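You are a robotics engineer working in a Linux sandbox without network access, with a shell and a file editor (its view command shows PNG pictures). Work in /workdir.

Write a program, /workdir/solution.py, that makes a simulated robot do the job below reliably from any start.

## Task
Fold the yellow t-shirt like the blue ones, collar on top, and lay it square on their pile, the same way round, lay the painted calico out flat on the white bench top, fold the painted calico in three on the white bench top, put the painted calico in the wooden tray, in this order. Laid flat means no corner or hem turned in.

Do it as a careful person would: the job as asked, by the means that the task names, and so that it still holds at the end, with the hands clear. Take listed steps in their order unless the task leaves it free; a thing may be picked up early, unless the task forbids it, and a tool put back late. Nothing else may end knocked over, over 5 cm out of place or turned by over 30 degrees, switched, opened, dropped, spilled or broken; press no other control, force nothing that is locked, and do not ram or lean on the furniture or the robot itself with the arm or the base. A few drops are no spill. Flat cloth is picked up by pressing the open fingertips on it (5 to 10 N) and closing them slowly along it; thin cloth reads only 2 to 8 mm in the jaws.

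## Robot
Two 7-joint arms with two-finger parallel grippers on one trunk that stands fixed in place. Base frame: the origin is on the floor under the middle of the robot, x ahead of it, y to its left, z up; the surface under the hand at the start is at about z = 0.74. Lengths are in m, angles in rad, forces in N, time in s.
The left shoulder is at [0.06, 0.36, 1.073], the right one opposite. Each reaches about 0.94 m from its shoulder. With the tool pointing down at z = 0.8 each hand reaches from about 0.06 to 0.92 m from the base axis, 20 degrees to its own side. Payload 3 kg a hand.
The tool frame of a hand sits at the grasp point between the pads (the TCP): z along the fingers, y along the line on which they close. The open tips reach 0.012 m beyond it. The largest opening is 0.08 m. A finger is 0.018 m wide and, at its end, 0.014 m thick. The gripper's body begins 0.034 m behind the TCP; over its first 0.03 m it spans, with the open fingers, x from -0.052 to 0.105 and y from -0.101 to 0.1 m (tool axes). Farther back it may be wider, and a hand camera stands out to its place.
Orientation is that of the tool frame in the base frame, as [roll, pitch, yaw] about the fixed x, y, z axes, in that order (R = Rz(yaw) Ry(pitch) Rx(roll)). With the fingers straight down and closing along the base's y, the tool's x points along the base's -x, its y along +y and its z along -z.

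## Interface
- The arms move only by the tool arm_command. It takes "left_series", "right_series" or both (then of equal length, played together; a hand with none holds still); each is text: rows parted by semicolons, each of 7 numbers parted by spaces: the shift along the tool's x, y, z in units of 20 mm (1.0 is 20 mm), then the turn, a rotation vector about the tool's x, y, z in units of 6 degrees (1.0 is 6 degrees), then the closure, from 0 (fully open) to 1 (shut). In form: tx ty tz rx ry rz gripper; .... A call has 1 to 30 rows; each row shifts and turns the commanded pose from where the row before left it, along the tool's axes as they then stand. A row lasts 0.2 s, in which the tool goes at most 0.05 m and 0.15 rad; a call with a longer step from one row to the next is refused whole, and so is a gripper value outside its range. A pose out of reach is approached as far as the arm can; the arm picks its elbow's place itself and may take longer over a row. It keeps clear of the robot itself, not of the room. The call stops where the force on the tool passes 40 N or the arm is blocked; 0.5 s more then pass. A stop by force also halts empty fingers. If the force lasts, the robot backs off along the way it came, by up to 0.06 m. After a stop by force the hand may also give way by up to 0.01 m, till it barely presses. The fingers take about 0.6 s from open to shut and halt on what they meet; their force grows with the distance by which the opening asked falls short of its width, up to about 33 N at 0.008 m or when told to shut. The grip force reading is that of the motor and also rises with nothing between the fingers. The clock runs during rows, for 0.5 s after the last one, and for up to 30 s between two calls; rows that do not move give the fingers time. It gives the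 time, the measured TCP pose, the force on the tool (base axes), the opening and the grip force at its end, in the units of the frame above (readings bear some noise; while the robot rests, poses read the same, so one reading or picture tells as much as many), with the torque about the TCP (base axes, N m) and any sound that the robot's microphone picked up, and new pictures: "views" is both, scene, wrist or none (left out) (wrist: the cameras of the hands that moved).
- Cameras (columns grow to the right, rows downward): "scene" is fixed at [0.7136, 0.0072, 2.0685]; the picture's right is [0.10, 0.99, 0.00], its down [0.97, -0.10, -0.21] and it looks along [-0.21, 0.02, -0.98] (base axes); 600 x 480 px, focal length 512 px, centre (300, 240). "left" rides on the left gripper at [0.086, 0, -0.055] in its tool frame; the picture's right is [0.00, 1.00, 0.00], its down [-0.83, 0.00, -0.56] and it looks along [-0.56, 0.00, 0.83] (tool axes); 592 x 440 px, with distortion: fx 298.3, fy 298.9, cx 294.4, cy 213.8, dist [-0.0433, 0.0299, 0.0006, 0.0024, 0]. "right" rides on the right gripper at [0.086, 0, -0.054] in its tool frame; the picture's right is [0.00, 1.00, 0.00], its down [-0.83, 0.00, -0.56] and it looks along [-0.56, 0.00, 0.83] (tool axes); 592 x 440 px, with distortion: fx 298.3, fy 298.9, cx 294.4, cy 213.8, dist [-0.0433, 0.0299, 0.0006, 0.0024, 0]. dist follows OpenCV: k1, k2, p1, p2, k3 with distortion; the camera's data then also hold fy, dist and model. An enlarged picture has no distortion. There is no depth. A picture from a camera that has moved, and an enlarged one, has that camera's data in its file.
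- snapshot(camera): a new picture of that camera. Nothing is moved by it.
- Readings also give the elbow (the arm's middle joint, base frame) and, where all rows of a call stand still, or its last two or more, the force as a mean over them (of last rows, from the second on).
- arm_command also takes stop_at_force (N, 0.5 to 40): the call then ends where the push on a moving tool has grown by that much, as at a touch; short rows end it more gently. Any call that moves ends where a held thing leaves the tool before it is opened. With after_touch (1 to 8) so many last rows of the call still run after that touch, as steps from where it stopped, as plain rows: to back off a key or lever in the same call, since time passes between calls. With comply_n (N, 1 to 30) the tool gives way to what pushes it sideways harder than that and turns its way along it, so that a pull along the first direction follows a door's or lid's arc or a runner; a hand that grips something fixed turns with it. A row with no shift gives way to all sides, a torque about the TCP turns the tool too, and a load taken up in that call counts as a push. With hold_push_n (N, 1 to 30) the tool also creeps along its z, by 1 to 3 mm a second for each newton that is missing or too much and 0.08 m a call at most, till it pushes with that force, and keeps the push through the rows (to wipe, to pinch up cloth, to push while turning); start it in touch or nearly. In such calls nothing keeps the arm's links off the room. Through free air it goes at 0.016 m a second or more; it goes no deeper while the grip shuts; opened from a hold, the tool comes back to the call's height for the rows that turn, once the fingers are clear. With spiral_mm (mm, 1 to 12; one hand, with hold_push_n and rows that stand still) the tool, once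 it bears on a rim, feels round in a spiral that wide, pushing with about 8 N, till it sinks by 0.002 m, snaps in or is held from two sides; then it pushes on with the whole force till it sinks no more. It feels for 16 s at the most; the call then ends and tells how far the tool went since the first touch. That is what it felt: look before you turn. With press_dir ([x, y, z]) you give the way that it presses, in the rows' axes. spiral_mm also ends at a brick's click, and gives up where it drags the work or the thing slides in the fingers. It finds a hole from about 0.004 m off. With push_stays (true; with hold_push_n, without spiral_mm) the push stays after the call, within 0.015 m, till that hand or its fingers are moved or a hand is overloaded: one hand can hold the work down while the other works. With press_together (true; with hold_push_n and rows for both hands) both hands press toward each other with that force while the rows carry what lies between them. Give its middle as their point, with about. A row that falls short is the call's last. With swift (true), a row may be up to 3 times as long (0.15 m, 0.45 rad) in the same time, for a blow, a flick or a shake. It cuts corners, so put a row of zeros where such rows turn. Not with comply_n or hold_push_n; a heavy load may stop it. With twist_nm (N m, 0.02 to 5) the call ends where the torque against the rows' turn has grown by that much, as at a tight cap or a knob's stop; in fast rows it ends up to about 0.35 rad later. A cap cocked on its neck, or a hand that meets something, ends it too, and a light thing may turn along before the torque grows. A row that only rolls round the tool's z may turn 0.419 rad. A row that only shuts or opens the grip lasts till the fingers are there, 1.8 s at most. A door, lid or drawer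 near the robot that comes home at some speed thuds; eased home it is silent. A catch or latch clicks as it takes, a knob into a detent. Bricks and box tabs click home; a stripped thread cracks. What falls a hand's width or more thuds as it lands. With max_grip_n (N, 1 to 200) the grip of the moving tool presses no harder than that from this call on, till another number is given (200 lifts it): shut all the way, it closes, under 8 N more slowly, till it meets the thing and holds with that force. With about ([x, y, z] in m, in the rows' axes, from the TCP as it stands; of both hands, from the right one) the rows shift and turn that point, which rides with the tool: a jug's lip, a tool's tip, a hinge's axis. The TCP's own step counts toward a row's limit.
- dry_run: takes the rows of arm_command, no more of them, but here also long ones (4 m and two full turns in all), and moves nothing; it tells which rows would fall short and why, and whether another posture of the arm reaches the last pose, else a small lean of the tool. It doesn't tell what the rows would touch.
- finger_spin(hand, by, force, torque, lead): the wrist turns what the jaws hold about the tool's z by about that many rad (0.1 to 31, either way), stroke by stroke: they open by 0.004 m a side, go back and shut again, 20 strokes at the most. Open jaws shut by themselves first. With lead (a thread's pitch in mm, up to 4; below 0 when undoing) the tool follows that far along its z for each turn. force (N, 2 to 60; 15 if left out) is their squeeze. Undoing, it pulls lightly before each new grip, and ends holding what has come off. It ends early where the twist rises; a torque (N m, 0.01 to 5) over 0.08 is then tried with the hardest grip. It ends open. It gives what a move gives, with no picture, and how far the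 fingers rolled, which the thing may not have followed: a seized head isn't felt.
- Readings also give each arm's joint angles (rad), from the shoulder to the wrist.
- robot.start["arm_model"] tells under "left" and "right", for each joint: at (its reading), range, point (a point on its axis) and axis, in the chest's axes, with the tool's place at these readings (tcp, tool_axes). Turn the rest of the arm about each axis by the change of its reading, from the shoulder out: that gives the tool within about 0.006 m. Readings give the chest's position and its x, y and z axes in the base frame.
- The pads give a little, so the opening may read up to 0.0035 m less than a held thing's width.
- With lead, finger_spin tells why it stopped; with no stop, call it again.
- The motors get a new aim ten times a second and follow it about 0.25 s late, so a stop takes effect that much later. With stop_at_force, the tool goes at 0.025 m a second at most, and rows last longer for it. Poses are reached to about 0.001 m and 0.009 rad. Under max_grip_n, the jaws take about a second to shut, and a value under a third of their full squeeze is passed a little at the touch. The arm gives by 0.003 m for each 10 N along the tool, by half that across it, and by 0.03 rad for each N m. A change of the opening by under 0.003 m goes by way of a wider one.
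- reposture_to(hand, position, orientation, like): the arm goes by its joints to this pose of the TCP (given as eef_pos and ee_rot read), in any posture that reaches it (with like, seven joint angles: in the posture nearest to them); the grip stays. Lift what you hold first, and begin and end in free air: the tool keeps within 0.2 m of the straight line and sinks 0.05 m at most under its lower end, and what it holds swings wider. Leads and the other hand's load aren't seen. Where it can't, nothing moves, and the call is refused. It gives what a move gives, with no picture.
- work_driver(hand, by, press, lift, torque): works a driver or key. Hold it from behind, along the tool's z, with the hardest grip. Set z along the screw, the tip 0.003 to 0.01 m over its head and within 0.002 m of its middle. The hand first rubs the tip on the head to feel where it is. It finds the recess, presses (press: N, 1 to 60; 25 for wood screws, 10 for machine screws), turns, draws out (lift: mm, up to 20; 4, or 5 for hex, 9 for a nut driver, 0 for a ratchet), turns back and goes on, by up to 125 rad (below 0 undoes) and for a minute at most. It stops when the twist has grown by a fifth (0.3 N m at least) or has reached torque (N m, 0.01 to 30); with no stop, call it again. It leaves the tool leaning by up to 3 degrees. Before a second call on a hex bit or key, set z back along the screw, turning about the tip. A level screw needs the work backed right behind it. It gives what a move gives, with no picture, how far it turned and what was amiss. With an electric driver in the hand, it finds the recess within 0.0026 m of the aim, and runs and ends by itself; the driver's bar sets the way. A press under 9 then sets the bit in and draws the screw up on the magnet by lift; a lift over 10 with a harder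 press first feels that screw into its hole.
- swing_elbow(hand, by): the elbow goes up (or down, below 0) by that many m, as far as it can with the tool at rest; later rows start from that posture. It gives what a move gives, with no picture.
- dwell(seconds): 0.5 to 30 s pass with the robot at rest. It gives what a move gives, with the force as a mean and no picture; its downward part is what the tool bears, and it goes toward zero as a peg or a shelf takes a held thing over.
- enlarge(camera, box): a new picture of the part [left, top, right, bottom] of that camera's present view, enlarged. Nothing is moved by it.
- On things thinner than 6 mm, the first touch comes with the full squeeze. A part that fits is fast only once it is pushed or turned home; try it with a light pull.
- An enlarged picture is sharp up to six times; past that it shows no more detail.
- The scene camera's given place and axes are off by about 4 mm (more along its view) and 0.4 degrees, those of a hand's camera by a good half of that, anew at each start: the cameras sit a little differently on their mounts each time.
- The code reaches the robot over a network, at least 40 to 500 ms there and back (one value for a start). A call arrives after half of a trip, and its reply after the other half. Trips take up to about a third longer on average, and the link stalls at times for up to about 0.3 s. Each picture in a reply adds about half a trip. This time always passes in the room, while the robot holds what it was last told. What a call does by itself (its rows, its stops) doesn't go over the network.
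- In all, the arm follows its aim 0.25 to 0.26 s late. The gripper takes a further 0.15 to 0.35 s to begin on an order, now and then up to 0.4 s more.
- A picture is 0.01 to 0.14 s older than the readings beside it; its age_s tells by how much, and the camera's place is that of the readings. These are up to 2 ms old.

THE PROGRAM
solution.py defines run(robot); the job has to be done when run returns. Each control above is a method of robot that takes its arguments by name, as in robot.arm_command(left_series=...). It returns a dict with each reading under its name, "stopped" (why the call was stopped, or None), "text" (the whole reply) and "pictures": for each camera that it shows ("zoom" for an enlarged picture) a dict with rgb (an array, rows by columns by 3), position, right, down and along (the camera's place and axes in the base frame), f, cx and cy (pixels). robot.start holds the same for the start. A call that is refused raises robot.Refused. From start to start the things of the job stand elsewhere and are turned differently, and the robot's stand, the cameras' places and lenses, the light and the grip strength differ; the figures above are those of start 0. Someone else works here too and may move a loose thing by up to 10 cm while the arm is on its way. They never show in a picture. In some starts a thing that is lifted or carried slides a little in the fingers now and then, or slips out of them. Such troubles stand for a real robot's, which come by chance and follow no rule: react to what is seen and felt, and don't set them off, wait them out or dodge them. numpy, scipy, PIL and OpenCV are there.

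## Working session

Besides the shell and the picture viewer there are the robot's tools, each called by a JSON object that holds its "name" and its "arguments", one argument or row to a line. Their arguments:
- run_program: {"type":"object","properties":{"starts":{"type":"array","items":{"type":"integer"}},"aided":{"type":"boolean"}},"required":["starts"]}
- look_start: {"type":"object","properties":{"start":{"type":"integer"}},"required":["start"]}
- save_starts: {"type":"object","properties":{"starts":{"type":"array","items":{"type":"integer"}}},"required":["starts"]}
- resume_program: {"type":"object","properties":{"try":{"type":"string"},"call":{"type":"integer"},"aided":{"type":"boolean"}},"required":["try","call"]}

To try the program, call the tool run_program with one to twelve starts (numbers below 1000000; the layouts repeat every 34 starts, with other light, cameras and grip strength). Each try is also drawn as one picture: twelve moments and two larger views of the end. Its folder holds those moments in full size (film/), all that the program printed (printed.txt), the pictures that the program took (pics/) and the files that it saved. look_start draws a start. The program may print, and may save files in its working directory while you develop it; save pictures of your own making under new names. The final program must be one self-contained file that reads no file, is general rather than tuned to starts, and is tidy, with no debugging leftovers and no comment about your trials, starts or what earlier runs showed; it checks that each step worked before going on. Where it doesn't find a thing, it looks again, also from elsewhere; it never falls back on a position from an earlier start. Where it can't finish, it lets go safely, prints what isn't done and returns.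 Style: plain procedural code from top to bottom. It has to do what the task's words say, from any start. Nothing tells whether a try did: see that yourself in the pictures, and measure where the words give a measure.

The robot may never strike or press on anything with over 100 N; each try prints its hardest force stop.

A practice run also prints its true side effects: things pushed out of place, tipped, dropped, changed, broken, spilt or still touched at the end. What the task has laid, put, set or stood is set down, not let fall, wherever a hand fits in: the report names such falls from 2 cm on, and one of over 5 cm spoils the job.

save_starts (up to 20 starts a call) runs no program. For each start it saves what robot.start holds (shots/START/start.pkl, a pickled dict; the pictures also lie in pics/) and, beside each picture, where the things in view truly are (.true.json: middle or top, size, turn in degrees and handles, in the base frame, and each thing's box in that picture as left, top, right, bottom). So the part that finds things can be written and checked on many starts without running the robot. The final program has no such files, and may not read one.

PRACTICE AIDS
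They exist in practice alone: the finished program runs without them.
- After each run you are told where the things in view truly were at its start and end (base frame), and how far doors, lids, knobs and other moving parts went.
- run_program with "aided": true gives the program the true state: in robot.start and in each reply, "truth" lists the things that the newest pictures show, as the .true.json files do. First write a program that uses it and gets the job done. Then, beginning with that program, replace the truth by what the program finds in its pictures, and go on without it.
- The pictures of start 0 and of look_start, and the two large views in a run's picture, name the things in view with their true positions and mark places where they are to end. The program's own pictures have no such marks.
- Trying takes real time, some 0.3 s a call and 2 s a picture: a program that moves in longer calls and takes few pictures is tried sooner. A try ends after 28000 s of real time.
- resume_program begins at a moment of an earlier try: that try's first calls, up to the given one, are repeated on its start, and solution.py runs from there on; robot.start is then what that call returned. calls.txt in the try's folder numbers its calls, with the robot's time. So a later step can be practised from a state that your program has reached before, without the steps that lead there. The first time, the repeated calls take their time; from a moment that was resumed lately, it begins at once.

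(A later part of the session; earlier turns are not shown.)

```bash
cd /workdir; sed -n 660,940p dev/final.py; cat dev/hook.py; cat dev/mk2.sh
```

```text
    return packet


def turn_packet(packet, length, lane):
    """Turns the packet half round, so that lifting it by its fold and draping it brings the collar on top, far end."""
    goal = np.array([0.48, lane])
    shift = goal - packet['mid']
    slide({'right': (packet['mid'], -45)}, packet['mid'], [(shift, 0), (shift, 184 - angle(packet['u']))], 0.012, 0.08)
    if abs(state('right')[3] - 139 + angle(packet['u'])) > 30:
        raise RuntimeError('it could not be turned round')
    return look_at_packet(length)


def over_pile(hand, along, z):
    """The state of a hand that holds the shirt's fold over the pile; it leans where that helps its reach."""
    pile = S['pile']
    p = pile['mid'] + along * pile['u'] + SIDE[hand] * 0.068 * pile['v']
    if hand == 'left':
        lean = (0, -np.interp(reach(hand, pile['mid'] + 0.123 * pile['u']), [0.7, 0.88], [8, 25]))
    else:
        lean = (-np.interp(reach(hand, p), [0.19, 0.32], [30, 0]), 0)
    return spot(p, z, yaw_along(pile['u'], -90 * SIDE[hand]), 1, lean)


def drape_on_pile(packet):
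    """Lifts the pinched packet and lays it on the pile, collar end first. Tells whether it got there."""
    follow('pile', pile_points)
    far, near, u = 0.130, -0.080, S['pile']['u']
    lean = -over_pile('right', near, 1)[4]
    low = PILE_TOP + 0.026 + np.interp(lean, [10, 30], [0, 0.008])
    lift = peel(HANDS, packet['u'], 0.21)
    across = plan({h: lift[h][-1] for h in HANDS}, {h: [over_pile(h, far, 1.02)] for h in HANDS}, 0.03, 4)
    down = {h: np.array([over_pile(h, far + (near - far) * t, low + 0.185 * (1 - t ** 1.25)) for t in np.linspace(0, 1, 18)])
            for h in HANDS}
    if not carry([lift, across, down]):
        let_go({h: packet['u'] for h in HANDS})
        return False
    paths = {}
    for h in HANDS:
        s = np.r_[state(h)[:6], closure(0.035)]
        outward = 0.02 * lean * u * (h == 'right')
        paths[h] = np.array([s] * 4 + [shifted(s, outward * rise - u * min(0.018, 1.8 * rise), rise)
                                       for rise in (0.004, 0.008, 0.02, 0.05, 0.09)])
    send(paths)
    return True


def fold_and_stack_shirt():
    shirt = look_at_shirt()
    half, keep = shirt['width'] / 2, S['pile']['width'] / 2 - 0.003
    sleeve = (farthest(shirt['points'], shirt['v']) - shirt['hem']) @ shirt['v']
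    shirt = fold_left_side(shirt, half, keep)
    fold_right_side(shirt, sleeve, keep)

    calico_end = look(calico_points, 'the calico')[:, 1].max()
    lane = min(max(0.04, S['pile']['mid'][1] + 0.26, calico_end + keep + 0.01), 0.12)
    packet, length = fold_hem_to_collar(lane)
    packet = turn_packet(packet, length, lane)

    for attempt in range(4):
        if pinch(end_pinches(packet, 1), is_yellow, attempt == 0, thick=0.012, **SHIRT_EDGE) and drape_on_pile(packet):
            break
        packet = look_at_packet(length)
    else:
        raise RuntimeError('the folded shirt could not be lifted')
    laid, pile = box_of(look(laid_shirt_points, 'the yellow shirt'), S['pile']['u']), S['pile']
    square = np.linalg.norm(laid['mid'] - pile['mid']) < 0.04 and abs(angle(laid['u']) - angle(pile['u'])) < 15
    if not square or not is_rectangle(laid, length / 2, pile['width'], 0.05):
        raise RuntimeError("it doesn't lie square on the pile")


# ---------------------------------------------------------------------------------------------- the calico

def look_at_calico():
    """The calico; its axis u points to the left and v toward the robot."""
    return box_of(look(calico_points, 'the calico'), Y)


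def free_span():
    """The y from and to which the bench is free between the pile and the tray."""
    return S['pile']['points'][:, 1].max(), S['tray']['points'][:, 1].min()


def work_place():
    """Where the flat calico's middle should lie: its right edge a hand's breadth from the pile, clear of the tray."""
    right, left = free_span()
    return np.array([hem_line() + 0.045 + CALICO[1] / 2, min(max(0.05, right + 0.105 + CALICO[0] / 2), left - 0.02 - CALICO[0] / 2)])


def is_flat(cloth):
    """Whether the calico has its full size and all four corners."""
    diagonals = [np.linalg.norm(corner(cloth, 1, j) - corner(cloth, -1, -j)) for j in (1, -1)]
    return (cloth['length'] > CALICO[0] - 0.011 and cloth['width'] > CALICO[1] - 0.014
            and area(cloth['points']) > 0.93 * CALICO[0] * CALICO[1] and min(diagonals) > np.hypot(*CALICO) - 0.025)


def slide_calico(cloth, goal):
    """Slides the calico to the goal, round the pile. While the left hand can't reach it, the right one pulls it over."""
    mid, u, v = cloth['mid'], cloth['u'], cloth['v']
    thick = 0.0 if is_flat(cloth) else 0.008
    turn, shift = 90 - angle(u), goal - mid
    at = {h: (mid + SIDE[h] * 0.11 * u + 0.04 * v, -90 * SIDE[h]) for h in HANDS}
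    if reach('left', at['left'][0]) > REACH or mid[1] < -0.17:
        p = mid + 0.38 * cloth['length'] * u + 0.04 * v
        farthest_y = SHOULDER['right'][1] + np.sqrt(max(REACH ** 2 - (p[0] - SHOULDER['right'][0]) ** 2, 0))
        slide({'right': (p, 0)}, p, [(min(shift[1], farthest_y - p[1]) * Y, turn)], thick)
    else:
        past_pile = max(free_span()[0] + 0.03 + cloth['length'] / 2 - mid[1], 0)
        slide(at, mid, [(past_pile * Y, turn), (shift, turn)], thick)


def stretch(cloth, edge):
    """Strokes the calico taut between the two corners of its near (1) or far (-1) edge."""
    at = {h: corner(cloth, SIDE[h], edge) - 0.03 * SIDE[h] * cloth['u'] - 0.045 * edge * cloth['v'] for h in HANDS}
    line = at['left'] - at['right']
    stroke = line * max((CALICO[0] - 0.048) / np.linalg.norm(line) - 1, 0.02) / 2
    yaw = {h: yaw_along(cloth['v'], -90 * SIDE[h]) for h in HANDS}
    places = {h: [(at[h] + SIDE[h] * stroke * t, yaw[h]) for t in np.linspace(0, 1, 9)] for h in HANDS}
    press_along({h: (at[h], yaw[h]) for h in HANDS}, places, 0.003, 0.03)


def hang_out(cloth, goal):
    """Lifts the calico by its near corners, so that it hangs open, and drapes it on the bench again."""
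    at = {h: (corner(cloth, SIDE[h], 1) - 0.025 * SIDE[h] * cloth['u'], cloth['v'], -90 * SIDE[h]) for h in HANDS}
    if pinch(at, is_coloured, False, **CALICO_EDGE):
        half = min(CALICO[0] / 2 - 0.025, 0.56 * np.linalg.norm(at['left'][0] - at['right'][0]))
        lift = peel(HANDS, cloth['v'], CALICO[1] - 0.04)
        down = {h: np.array([spot(goal + (0.15 - 0.245 * t) * X + SIDE[h] * half * Y, TOUCH + 0.004 + 0.23 * (1 - t ** 1.2),
                                  -90 * SIDE[h]) for t in np.linspace(0, 1, 18)]) for h in HANDS}
        across = plan({h: lift[h][-1] for h in HANDS}, {h: [shifted(down[h][0], (0, 0), 0.03)] for h in HANDS}, 0.025, 4)
        carry([lift, across, down])
        let_go({h: -X for h in HANDS}, sweep=0.035)


def lay_calico_flat():
    remedies = ['stretch', 'hang out', 'stretch', 'hang out']
    for _ in range(12):
        cloth, goal = look_at_calico(), work_place()
        if np.linalg.norm(cloth['mid'] - goal) > 0.03 or abs(angle(cloth['u']) - 90) > 8:
            slide_calico(cloth, goal)
        elif is_flat(cloth):
            return cloth
        elif not remedies:
            break
        elif remedies.pop(0) == 'stretch':
            stretch(cloth, 1)
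            stretch(look_at_calico(), -1)
        else:
            hang_out(cloth, goal)
    raise RuntimeError("it doesn't come to lie flat")


def fold_calico_end(cloth, end, flap, wary):
    """Folds the left (1) or right (-1) end over by `flap`, or first slides the calico to where both hands get at it."""
    mid, u, n = cloth['mid'], cloth['u'], end * cloth['u']
    corners = {h: corner(cloth, end, -SIDE[h]) for h in HANDS}
    inset = min(0.017, ((corners['right'] - corners['left']) @ cloth['v'] - IN_LINE) / 2)
    at = {h: (corners[h] + SIDE[h] * inset * cloth['v'], n, 0) for h in HANDS}
    right, left = free_span()
    y = [p[1] for p in corners.values()]
    if end == 1:
        shift = -max(0, max(y) + 0.035 - left, 1.1 * (reach('right', at['right'][0] - 0.015 * n) - REACH))
    else:
        shift = max(0, right + 0.09 - min(y))
    if abs(shift) > 0.004:
        slide({h: (mid + SIDE[h] * 0.09 * u, -90 * SIDE[h]) for h in HANDS}, mid, [((shift - 0.01 * end) * Y, 0)], 0.002)
    elif pinch(at, is_coloured, wary, **CALICO_EDGE):
        crease = mid @ n + cloth['length'] / 2 - flap
        flaps = {h: at[h][0] @ n - crease - CALICO_EDGE['bite'] - 0.003 for h in at}
        fold_over(at, n, flaps, 0.006 if end == 1 else 0.004, sweep=0.035)


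def fold_calico_in_three(cloth):
    third = cloth['length'] / 3
    for attempt in range(9):
        if cloth['length'] > 2.4 * third:
            cloth = cloth if is_flat(cloth) else lay_calico_flat()
            fold_calico_end(cloth, -1, third - 0.001, attempt == 0)
        elif cloth['length'] > 1.4 * third:
            fold_calico_end(cloth, 1, cloth['length'] / 2 - 0.001, attempt == 1)
        elif is_rectangle(cloth, third, CALICO[1], 0.045):
            return cloth
        else:
            break
        cloth = look_at_calico()
    raise RuntimeError("its folds didn't come out right")


def over_tray(along, z, lean):
    """The left hand's state over the tray. It leans outward to keep off the wall, and inward near its own shoulder."""
    tray = S['tray']
    p = tray['mid'] + along * tray['u']
    lean -= np.interp(reach('left', p), [0.19, 0.30], [25, 0])
    return spot(p, z, yaw_along(tray['u'], -90), 1, lean * tray['u'])


def drape_in_tray(cloth, least_gap):
    """Lifts the pinched calico, if all its layers are in the fingers, and lays it in the tray. Tells whether it did."""
    follow('tray', tray_points)
    hang = cloth['width'] - ALL_LAYERS['bite']
    far = cloth['width'] / 2 + 0.005
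    lift = peel(['left'], cloth['v'], hang)
    across = plan({'left': lift['left'][-1]}, {'left': [over_tray(far, TOUCH + hang + 0.07, 35)]}, 0.025, 7)
    down = {'left': np.array([over_tray(far - (hang + 0.008) * t, TOUCH + 0.011 + (hang + 0.012) * (1 - t), 35 * max(0, 1 - 2 * t))
                              for t in np.linspace(0, 1, 20)])}
    if gap('left') > least_gap and carry([lift, across, down]):
        let_go({'left': -S['tray']['u']}, sweep=0.035)
        return True
    let_go({'left': cloth['v']}, sweep=0.035)
    return False


def put_calico_in_tray(cloth):
    size = cloth['length'], cloth['width']
    for attempt in range(6):
        end = cloth['mid'] + cloth['width'] / 2 * cloth['v']
        if end[0] < hem_line() or reach('left', end) < 0.3:
            slide({'left': (cloth['mid'], 0)}, cloth['mid'], [(0.05 * X, 0)])
        elif pinch({'left': (end, cloth['v'], -90)}, is_coloured, attempt == 0, thick=0.003, **ALL_LAYERS):
            if drape_in_tray(cloth, 0.0034 if attempt < 3 else 0.0027):
                break
        cloth = look_at_calico()
        if not is_rectangle(cloth, *size, 0.045):
            raise RuntimeError('it has come out of its folds')
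    else:
        raise RuntimeError('it could not be lifted')

    for attempt in range(3):
        points = look(tray_points, 'the tray', 0.06)
        tray = S['tray'] = box_of(points, S['tray']['u'])
        stowed = box_of(look(stowed_calico_points, 'the calico', 0.015), tray['u'])
        if inside(stowed['points'], tray, -0.01).mean() > 0.995:
            return
        if attempt < 2:
            turn = angle(tray['u']) - angle(stowed['u'])
            slide({'left': (stowed['mid'], 0)}, stowed['mid'], [(tray['mid'] - stowed['mid'], turn)], 0.009)
    if inside(stowed['points'], tray, 0).mean() < 0.97:
        raise RuntimeError("it hangs over the tray's rim")


# ---------------------------------------------------------------------------------------------- the job

def let_go_safely():
    """Sets down whatever is in the fingers, opens them and takes the hands away."""
    full = [h for h in HANDS if holds(h)]
    if full:
        move({h: [np.r_[state(h)[:2], TOUCH + 0.01, state(h)[3:]]] for h in full}, step=0.02, stop_at_force=4)
        let_go({h: X for h in full}, sweep=0)
    park()


def run(robot):
    S.update(robot=robot, now=robot.start, warp=np.eye(2, 3), grip={h: closure(robot.start[h + '_finger_gap']) for h in HANDS},
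             white={camera: np.array([0.09, 0.16]) for camera in HANDS + ('scene',)})
    steps = ['fold the yellow shirt and lay it on the pile', 'lay the calico flat', 'fold the calico in three',
             'put the calico in the tray']
    try:
        calibrate_cameras()
        find_pile_and_tray()
        fold_and_stack_shirt()
        steps.pop(0)
        cloth = lay_calico_flat()
        steps.pop(0)
        cloth = fold_calico_in_three(cloth)
        steps.pop(0)
        put_calico_in_tray(cloth)
        print('Done.')
    except (RuntimeError, robot.Refused) as trouble:
        print(f'Not done: {steps[0]} ({trouble})', *steps[1:], sep='; ')
        let_go_safely()


# ---- development logging
import builtins, time as _time
_t0 = _time.time()
def _log(*a):
    with open('log.txt', 'a') as f: builtins.print(*a, file=f)
def _hands():
    r = S['now']
    return f"t{r['clock']:.0f} " + ' '.join(f"{h[0]}({r[h+'_eef_pos'][0]:.3f},{r[h+'_eef_pos'][1]:.3f},{r[h+'_eef_pos'][2]:.4f} g{r[h+'_finger_gap']*1000:.1f}/{r[h+'_grip_force']:.0f})" for h in HANDS if r[h+'_eef_pos'][2] < 1.2)
def _wrap(name, after):
    f = globals()[name]
    def g(*a, **k):
        r = f(*a, **k); after(r, *a, **k); return r
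    globals()[name] = g
def _sent(r, *a, **k):
    for l in S['now']['text'].split('\n'):
        if '(row' in l and 'short' in l or 'would meet' in l: _log('!REACH', l[:5], l[l.find('(row'):][:110])
    if not r: _log('!SEND', str(S['now']['stopped'])[:90], _hands())
def _looked(r, f, *a, **k):
    try:
        b = box_of(r, Y if f is calico_points else long_axis(r, X) if f is tray_points else X)
        _log('look', f.__name__[:-7], f"({b['mid'][0]:.3f},{b['mid'][1]:.3f}) a{angle(b['u']):.1f} L{b['length']:.3f}/{np.ptp(r @ b['u']):.3f} W{b['width']:.3f}/{np.ptp(r @ b['v']):.3f} A{area(r):.4f}")
    except Exception as e: _log('look', e)
_wrap('send', _sent); _wrap('look', _looked)
_wrap('pinch', lambda r, *a, **k: _log('pinch' if r else '!PINCH', _hands()))
_wrap('carry', lambda r, *a, **k: _log('carry' if r else '!CARRY', _hands()))
_wrap('edge_shift', lambda r, pic, *a, **k: _log('edge', pic['camera'][0], None if r is None else round(r * 1000)))
_wrap('press_along', lambda r, *a, **k: _log('press', _hands()))
_wrap('hand_survey', lambda r: _log('!HAND SURVEY'))
_wrap('follow', lambda r, key, f: _log('follow', np.round(S[key]['mid'], 3)))
_wrap('calibrate_cameras', lambda r: _log('warp', np.round(S['warp'].ravel(), 4), {k: np.round(v, 2).tolist() for k, v in S['white'].items()}))
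_wrap('run', lambda r, robot: _log('end', _hands(), round(_time.time() - _t0)))
#!/bin/bash
cd /workdir; cat dev/final.py "$@" > solution.py; python3 -m py_compile solution.py; date
```

```bash
cd /workdir; cat dev/mock.py; cat dev/rect.py; cat tt.py; python3 tt.py; ls shots | tr '\n' ' '; ls shots/0 shots/0/pics; ls runs; ls runs/015* | head
```

```text
import sys,pickle,numpy as np,traceback,os
sys.path.insert(0,'/workdir/dev')
from rect import load
from scipy.spatial.transform import Rotation as Ro
class Mock:
    class Refused(Exception): pass
    def __init__(s,start,pics):
        s.start=pickle.load(open(f'/workdir/shots/{start}/start.pkl','rb')); s.r=dict(s.start); s.R=f'/workdir/runs/007_start{pics}/pics/'
        s.yaw={'left':0,'right':0}; s.rows=0
    def reply(s,**p): return dict(s.r,stopped=None,text='',pictures=p)
    def arm_command(s,views=None,**k):
        n=0
        for h in ('left','right'):
            if h+'_series' not in k: continue
            rows=np.array([[float(x) for x in r.split()] for r in k[h+'_series'].split(';')]); assert np.isfinite(rows).all() and len(rows)<=30
            n=len(rows)
            p=np.array(s.r[h+'_eef_pos']); R=Ro.from_euler('xyz',s.r[h+'_ee_rot']).as_matrix()
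            for r in rows:
                assert np.linalg.norm(r[:3])*.02<=.05 and np.linalg.norm(r[3:6])*6<=8.59,(h,r)
                p=p+R@r[:3]*.02; R=R@Ro.from_rotvec(np.radians(r[3:6]*6)).as_matrix(); s.yaw[h]-=np.radians(r[5]*6)
            s.r[h+'_eef_pos']=list(p); s.r[h+'_ee_rot']=list(Ro.from_matrix(R).as_euler('xyz'))
            s.r[h+'_finger_gap']=max(0.003,0.08*(1-rows[-1,6])); s.r[h+'_joint angles']=[0]*6+[s.yaw[h]*(1 if h=='left' else -1)]
        s.r['clock']+=n*.2+.7
        return s.reply(left=load(s.R+'005_left.png'),right=load(s.R+'005_right.png'),scene=load(s.R+'001_scene.png'))
    def enlarge(s,camera,box):
        assert box[2]>box[0] and box[3]>box[1]
        return s.reply(zoom=load(s.R+'001_scene.png'))
    def snapshot(s,camera): return s.reply(**{camera:load(s.R+{'scene':'001_scene.png','left':'005_left.png','right':'005_right.png'}[camera])})
    def dwell(s,seconds): return s.reply()
    def reposture_to(s,**k): return s.reply()
if __name__=='__main__':
    os.makedirs('/tmp/mock',exist_ok=True); os.chdir('/tmp/mock')
    for a in sys.argv[1:]:
        st,pc=(a.split(':')*2)[:2]
        if os.path.exists('log.txt'): os.remove('log.txt')
        g={}; exec(compile(open('/workdir/solution.py').read().replace('v = survey(box); m = calico','v = survey(BENCH); v["ok"]&=~yellow(v); m = calico'),'solution.py','exec'),g)
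        m=Mock(st,pc)
        try: g['run'](m); print(a,'ok',round(m.r['clock']))
        except Exception: traceback.print_exc()
import sys,json,numpy as np,cv2
sys.path.insert(0,'/workdir/dev')
from lib0 import project
def load(f):
    p=json.load(open(f[:-4]+'.json')); p['rgb']=cv2.imread(f)[:,:,::-1].copy()
    for k in ('position','right','down','along'): p[k]=np.array(p[k])
    return p
def rect(p,x0,x1,y0,y1,z=0.743,res=0.001,grid=True):
    X,Y=np.meshgrid(np.arange(x1,x0,-res),np.arange(y1,y0,-res),indexing='ij')
    u,v,d=project(p,np.stack([X,Y,np.full_like(X,z)],-1))
    u[d<0.01]=-9
    im=cv2.remap(p['rgb'],(u-0.5).astype('f4'),(v-0.5).astype('f4'),cv2.INTER_LINEAR)
    if grid:
        o=im.copy()
        for x in np.arange(np.ceil(x0*20)/20,x1,0.05):
            r=int(round((x1-x)/res)); cv2.line(o,(0,r),(9999,r),(0,0,255),1); cv2.putText(im,f'{x:.2f}',(0,r),0,0.35,(255,0,0))
        for y in np.arange(np.ceil(y0*20)/20,y1,0.05):
            c=int(round((y1-y)/res)); cv2.line(o,(c,0),(c,9999),(0,0,255),1); cv2.putText(im,f'{y:.2f}',(c,10),0,0.35,(255,0,0))
        im=cv2.addWeighted(im,0.8,o,0.2,0)
    return im
if __name__=='__main__':
    out=sys.argv[1]; cols=int(sys.argv[2]); box=[float(a) for a in sys.argv[3].split(',')]; ims=[]
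    for f in sys.argv[4:]:
        im=rect(load(f),*box); cv2.putText(im,f.split('/')[1]+' '+f.split('/')[-1],(30,25),0,0.45,(255,0,0)); ims.append(im)
    while len(ims)%cols: ims.append(ims[0]*0)
    cv2.imwrite(out,np.vstack([np.hstack(ims[i:i+cols]) for i in range(0,len(ims),cols)])[:,:,::-1])
import json,pickle,os,numpy as np
for s in sorted(map(int,os.listdir('shots'))):
    th={}
    for c in ('left','right','scene'):
        t=json.load(open(f'shots/{s}/pics/000_{c}.true.json'))['things']
        for x in t:
            n=x['name']
            if 'blue' in n: n+= '_top' if x['centre'][2]>0.76 else '_bot'
            th[n]=x
    st=pickle.load(open(f'shots/{s}/start.pkl','rb'))
    p=st['pictures']['scene']
    y=th['yellow t-shirt'];c=np.array(y['corners'])
    a=np.degrees(np.arctan2(*(c[3]-c[0])[[1,0]]))-90
    b=th.get('folded blue t-shirt_top',{}); be=th.get('white bench top',{'top':0,'yaw':0}); tr=th.get('calico tray',{'top':[0,0],'yaw':0}); ca=th['painted calico']
    print(s,'sh',y['centre'][:2],round(a),'w%.3f'%np.linalg.norm(c[3]-c[0]),'pile',b.get('centre'),b.get('yaw'),'be',be['top'],be['yaw'],'tray',tr['top'][:2],tr['yaw'],'cal',ca['centre'][:2],ca['top_z'],'cam',np.round(p['position'],2),round(p['f']))
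0 sh [0.478, 0.02] 0 w0.333 pile [0.354, -0.372, 0.771] -93.0 be [0.547, 0.0, 0.74] -90.0 tray [0.384, 0.477] -3.0 cal [0.676, -0.444] 0.748 cam [0.71 0.01 2.07] 512
1 sh [0.587, 0.088] 74 w0.357 pile [0.453, -0.261, 0.771] -87.0 be [0.647, 0.05, 0.74] -90.0 tray [0.517, 0.475] 0.0 cal [0.722, -0.366] 0.783 cam [ 0.86 -0.44  2.33] 576
2 sh [0.528, 0.02] 0 w0.333 pile [0.397, -0.367, 0.771] -89.0 be [0.597, 0.0, 0.74] -90.0 tray [0.732, 0.457] 2.0 cal [0.672, -0.416] 0.783 cam [ 0.68 -0.07  2.07] 475
3 sh [0.528, 0.12] 0 w0.333 pile [0.405, -0.263, 0.771] -89.0 be [0.597, 0.1, 0.74] -90.0 tray [0.599, 0.537] -6.0 cal [0.703, -0.319] 0.75 cam [0.64 0.03 2.07] 501
4 sh [0.512, 0.134] 0 w0.333 pile [0.404, -0.272, 0.771] -86.0 be [0.597, 0.1, 0.74] -90.0 tray [0.467, 0.525] 0.0 cal [0.712, -0.326] 0.744 cam [ 0.53 -0.23  2.03] 398
5 sh [0.516, 0.088] -1 w0.333 pile [0.405, -0.328, 0.771] -88.0 be [0.597, 0.05, 0.74] -90.0 tray [0.467, 0.475] 0.0 cal [0.699, -0.347] 0.748 cam [0.8  0.31 2.02] 424
6 sh [0.478, 0.12] 0 w0.333 pile [0.353, -0.278, 0.771] -92.0 be [0.547, 0.1, 0.74] -90.0 tray [0.425, 0.549] -165.0 cal [0.686, -0.32] 0.748 cam [0.65 0.08 2.07] 479
7 sh [0.578, 0.24] -1 w0.333 pile [0.451, -0.167, 0.771] -91.0 be [0.647, 0.2, 0.74] -90.0 tray [0.517, 0.625] 0.0 cal [0.752, -0.198] 0.749 cam [ 0.81 -0.19  2.01] 480
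8 sh [0.588, 0.147] 0 w0.333 pile [0.46, -0.263, 0.771] -86.0 be [0.647, 0.1, 0.74] -90.0 tray [0.517, 0.525] 0.0 cal [0.767, -0.295] 0.748 cam [ 0.68 -0.04  2.07] 332
9 sh [0.578, 0.12] 0 w0.333 pile [0.453, -0.275, 0.771] -91.0 be [0.647, 0.1, 0.74] -90.0 tray [0.599, 0.573] -173.0 cal [0.759, -0.322] 0.75 cam [ 0.76 -0.26  2.01] 438
10 sh [0.578, 0.17] 0 w0.333 pile [0.455, -0.232, 0.771] -89.0 be [0.647, 0.15, 0.74] -90.0 tray [0.596, 0.597] 7.0 cal [0.751, -0.248] 0.748 cam [ 0.79 -0.21  2.02] 465
11 sh [0.566, 0.044] 1 w0.333 pile [0.449, -0.383, 0.771] -90.0 be [0.647, 0.0, 0.74] -90.0 tray [0.517, 0.425] 0.0 cal [0.754, -0.382] 0.75 cam [ 0.8  -0.28  2.03] 456
12 sh [0.478, 0.12] 0 w0.333 pile [0.359, -0.242, 0.771] -89.0 be [0.547, 0.1, 0.74] -90.0 tray [0.51, 0.552] -168.0 cal [0.664, -0.326] 0.748 cam [ 0.66 -0.14  2.05] 466
13 sh [0.478, 0.02] 0 w0.333 pile [0.35, -0.357, 0.771] -89.0 be [0.547, 0.0, 0.74] -90.0 tray [0, 0] 0 cal [0.652, -0.435] 0.748 cam [ 0.72 -0.36  2.01] 443
14 sh [0.528, 0.07] 0 w0.333 pile [0.402, -0.289, 0.771] -93.0 be [0.597, 0.05, 0.74] -90.0 tray [0.602, 0.513] -180.0 cal [0.689, -0.356] 0.749 cam [ 0.79 -0.24  2.02] 493
15 sh [0.578, 0.17] 0 w0.333 pile [0.455, -0.213, 0.771] -89.0 be [0.647, 0.15, 0.74] -90.0 tray [0.691, 0.604] -1.0 cal [0.762, -0.272] 0.748 cam [ 0.83 -0.16  2.03] 509
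16 sh [0.578, 0.22] 0 w0.333 pile [0.451, -0.187, 0.771] -88.0 be [0.647, 0.2, 0.74] -90.0 tray [0.511, 0.655] 172.0 cal [0.744, -0.213] 0.75 cam [0.74 0.51 2.05] 343
17 sh [0.578, 0.12] 0 w0.333 pile [0.453, -0.295, 0.771] -90.0 be [0.647, 0.1, 0.74] -90.0 tray [0.521, 0.565] -172.0 cal [0.75, -0.325] 0.748 cam [ 0.8  -0.09  2.05] 472
18 sh [0.458, 0.136] 3 w0.332 pile [0.357, -0.261, 0.771] -89.0 be [0.547, 0.1, 0.74] -90.0 tray [0.417, 0.525] 0.0 cal [0.694, -0.327] 0.743 cam [0.76 0.23 2.05] 532
19 sh [0.528, 0.07] 0 w0.333 pile [0.402, -0.321, 0.771] -89.0 be [0.597, 0.05, 0.74] -90.0 tray [0.494, 0.529] 2.0 cal [0.724, -0.364] 0.749 cam [ 0.63 -0.24  2.03] 408
20 sh [0.443, 0.133] 1 w0.333 pile [0.353, -0.249, 0.771] -85.0 be [0.547, 0.1, 0.74] -90.0 tray [0.417, 0.525] 0.0 cal [0.65, -0.325] 0.748 cam [0.74 0.2  2.06] 465
21 sh [0.528, 0.12] 0 w0.333 pile [0.395, -0.279, 0.771] -88.0 be [0.597, 0.1, 0.74] -90.0 tray [0.49, 0.539] -4.0 cal [0.697, -0.305] 0.75 cam [ 0.74 -0.01  2.06] 471
22 sh [0.581, 0.032] -1 w0.333 pile [0.401, -0.366, 0.771] -92.0 be [0.597, 0.0, 0.74] -90.0 tray [0.467, 0.425] 0.0 cal [0.702, -0.435] 0.748 cam [ 0.73 -0.34  2.02] 439
23 sh [0.478, 0.07] 0 w0.333 pile [0.355, -0.3, 0.771] -85.0 be [0.547, 0.05, 0.74] -90.0 tray [0.474, 0.455] -177.0 cal [0.657, -0.379] 0.748 cam [ 0.59 -0.13  2.06] 441
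24 sh [0.528, 0.07] 0 w0.333 pile [0.409, -0.319, 0.771] -88.0 be [0.597, 0.05, 0.74] -90.0 tray [0.551, 0.478] -167.0 cal [0.704, -0.391] 0.747 cam [ 0.83 -0.3   1.99] 482
25 sh [0.561, 0.028] 0 w0.333 pile [0.448, -0.338, 0.771] -90.0 be [0.647, 0.0, 0.74] -90.0 tray [0.517, 0.425] 0.0 cal [0.722, -0.416] 0.783 cam [ 0.79 -0.25  2.04] 455
26 sh [0.528, 0.07] 0 w0.333 pile [0.405, -0.313, 0.771] -89.0 be [0.597, 0.05, 0.74] -90.0 tray [0.485, 0.492] 18.0 cal [0.697, -0.376] 0.749 cam [ 0.62 -0.04  2.07] 430
27 sh [0.521, 0.085] 1 w0.332 pile [0.405, -0.313, 0.771] -89.0 be [0.597, 0.05, 0.74] -90.0 tray [0.467, 0.475] 0.0 cal [0.716, -0.336] 0.747 cam [ 0.82 -0.04  2.05] 469
28 sh [0.586, 0.185] 0 w0.333 pile [0.452, -0.241, 0.771] -91.0 be [0.647, 0.15, 0.74] -90.0 tray [0.517, 0.575] 0.0 cal [0.738, -0.236] 0.749 cam [0.49 0.12 2.08] 532
29 sh [0.552, 0.193] -1 w0.333 pile [0.452, -0.219, 0.771] -87.0 be [0.647, 0.15, 0.74] -90.0 tray [0.517, 0.575] 0.0 cal [0.742, -0.236] 0.748 cam [0.56 0.27 2.08] 467
30 sh [0.621, 0.186] 0 w0.333 pile [0.455, -0.213, 0.771] -89.0 be [0.647, 0.15, 0.74] -90.0 tray [0.517, 0.575] 0.0 cal [0.773, -0.247] 0.749 cam [ 0.84 -0.16  2.02] 487
31 sh [0.578, 0.07] 0 w0.333 pile [0.45, -0.356, 0.771] -89.0 be [0.647, 0.05, 0.74] -90.0 tray [0.542, 0.486] 14.0 cal [0.78, -0.37] 0.748 cam [ 0.61 -0.08  2.06] 410
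32 sh [0.562, 0.145] 1 w0.333 pile [0.459, -0.234, 0.771] -91.0 be [0.647, 0.1, 0.74] -90.0 tray [0.517, 0.525] 0.0 cal [0.753, -0.316] 0.744 cam [0.78 0.08 2.07] 494
33 sh [0.561, 0.131] -1 w0.333 pile [0.455, -0.263, 0.771] -89.0 be [0.647, 0.1, 0.74] -90.0 tray [0.517, 0.525] 0.0 cal [0.766, -0.333] 0.743 cam [0.57 0.18 2.07] 409
34 sh [0.478, 0.02] 0 w0.333 pile [0.354, -0.372, 0.771] -93.0 be [0.547, 0.0, 0.74] -90.0 tray [0.384, 0.477] -3.0 cal [0.676, -0.444] 0.748 cam [ 0.72 -0.04  2.07] 483
35 sh [0.587, 0.088] 74 w0.357 pile [0.453, -0.261, 0.771] -87.0 be [0.647, 0.05, 0.74] -90.0 tray [0.517, 0.475] 0.0 cal [0.722, -0.366] 0.783 cam [ 0.49 -0.24  2.03] 383
36 sh [0.528, 0.02] 0 w0.333 pile [0.397, -0.367, 0.771] -89.0 be [0.597, 0.0, 0.74] -90.0 tray [0.732, 0.457] 2.0 cal [0.672, -0.416] 0.783 cam [ 0.76 -0.38  2.  ] 484
69 sh [0.587, 0.088] 74 w0.357 pile [0.453, -0.261, 0.771] -87.0 be [0.647, 0.05, 0.74] -90.0 tray [0.517, 0.475] 0.0 cal [0.722, -0.366] 0.783 cam [0.77 0.01 2.07] 475
70 sh [0.528, 0.02] 0 w0.333 pile [0.397, -0.367, 0.771] -89.0 be [0.597, 0.0, 0.74] -90.0 tray [0.732, 0.457] 2.0 cal [0.672, -0.416] 0.783 cam [ 0.69 -0.33  2.03] 456
104 sh [0.528, 0.02] 0 w0.333 pile [0.397, -0.367, 0.771] -89.0 be [0.597, 0.0, 0.74] -90.0 tray [0.732, 0.457] 2.0 cal [0.672, -0.416] 0.783 cam [ 0.79 -0.19  2.04] 478
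0 1 10 104 11 12 13 14 15 16 17 18 19 2 20 21 22 23 24 25 26 27 28 29 3 30 31 32 33 34 35 36 4 5 6 69 7 70 8 9 shots/0:
pics
start.pkl

shots/0/pics:
000_left.json
000_left.png
000_left.true.json
000_right.json
000_right.png
000_right.true.json
000_scene.json
000_scene.png
000_scene.true.json
002_start1
004_start0
005_start0
006_start0
006_start13
006_start19
006_start23
007_start1
007_start16
007_start18
007_start2
007_start20
007_start26
007_start28
007_start33
007_start4
007_start5
007_start7
007_start8
008_start19
009_start0
009_start1
009_start13
009_start18
009_start19
009_start2
009_start23
009_start4
010_start0
010_start13
010_start14
010_start19
010_start2
010_start24
010_start26
010_start34
010_start36
010_start70
011_start0
011_start13
011_start14
011_start19
011_start23
011_start24
011_start26
011_start34
012_start0
012_start1
012_start13
012_start18
012_start19
012_start2
012_start20
012_start25
012_start28
012_start33
012_start4
012_start7
013_start1
013_start11
013_start18
013_start20
013_start22
013_start25
013_start27
013_start33
013_start4
013_start5
013_start6
013_start8
014_start0
014_start11
014_start18
014_start20
014_start22
014_start27
014_start33
014_start4
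014_start5
014_start6
014_start7
014_start8
015_start0
015_start11
015_start18
015_start20
015_start22
015_start27
015_start32
015_start33
015_start4
015_start5
015_start6
015_start8
runs/015_start0:
calls.txt
film
film.png
log.txt
pics
printed.txt
solution.py
test0.png
test1.png
```

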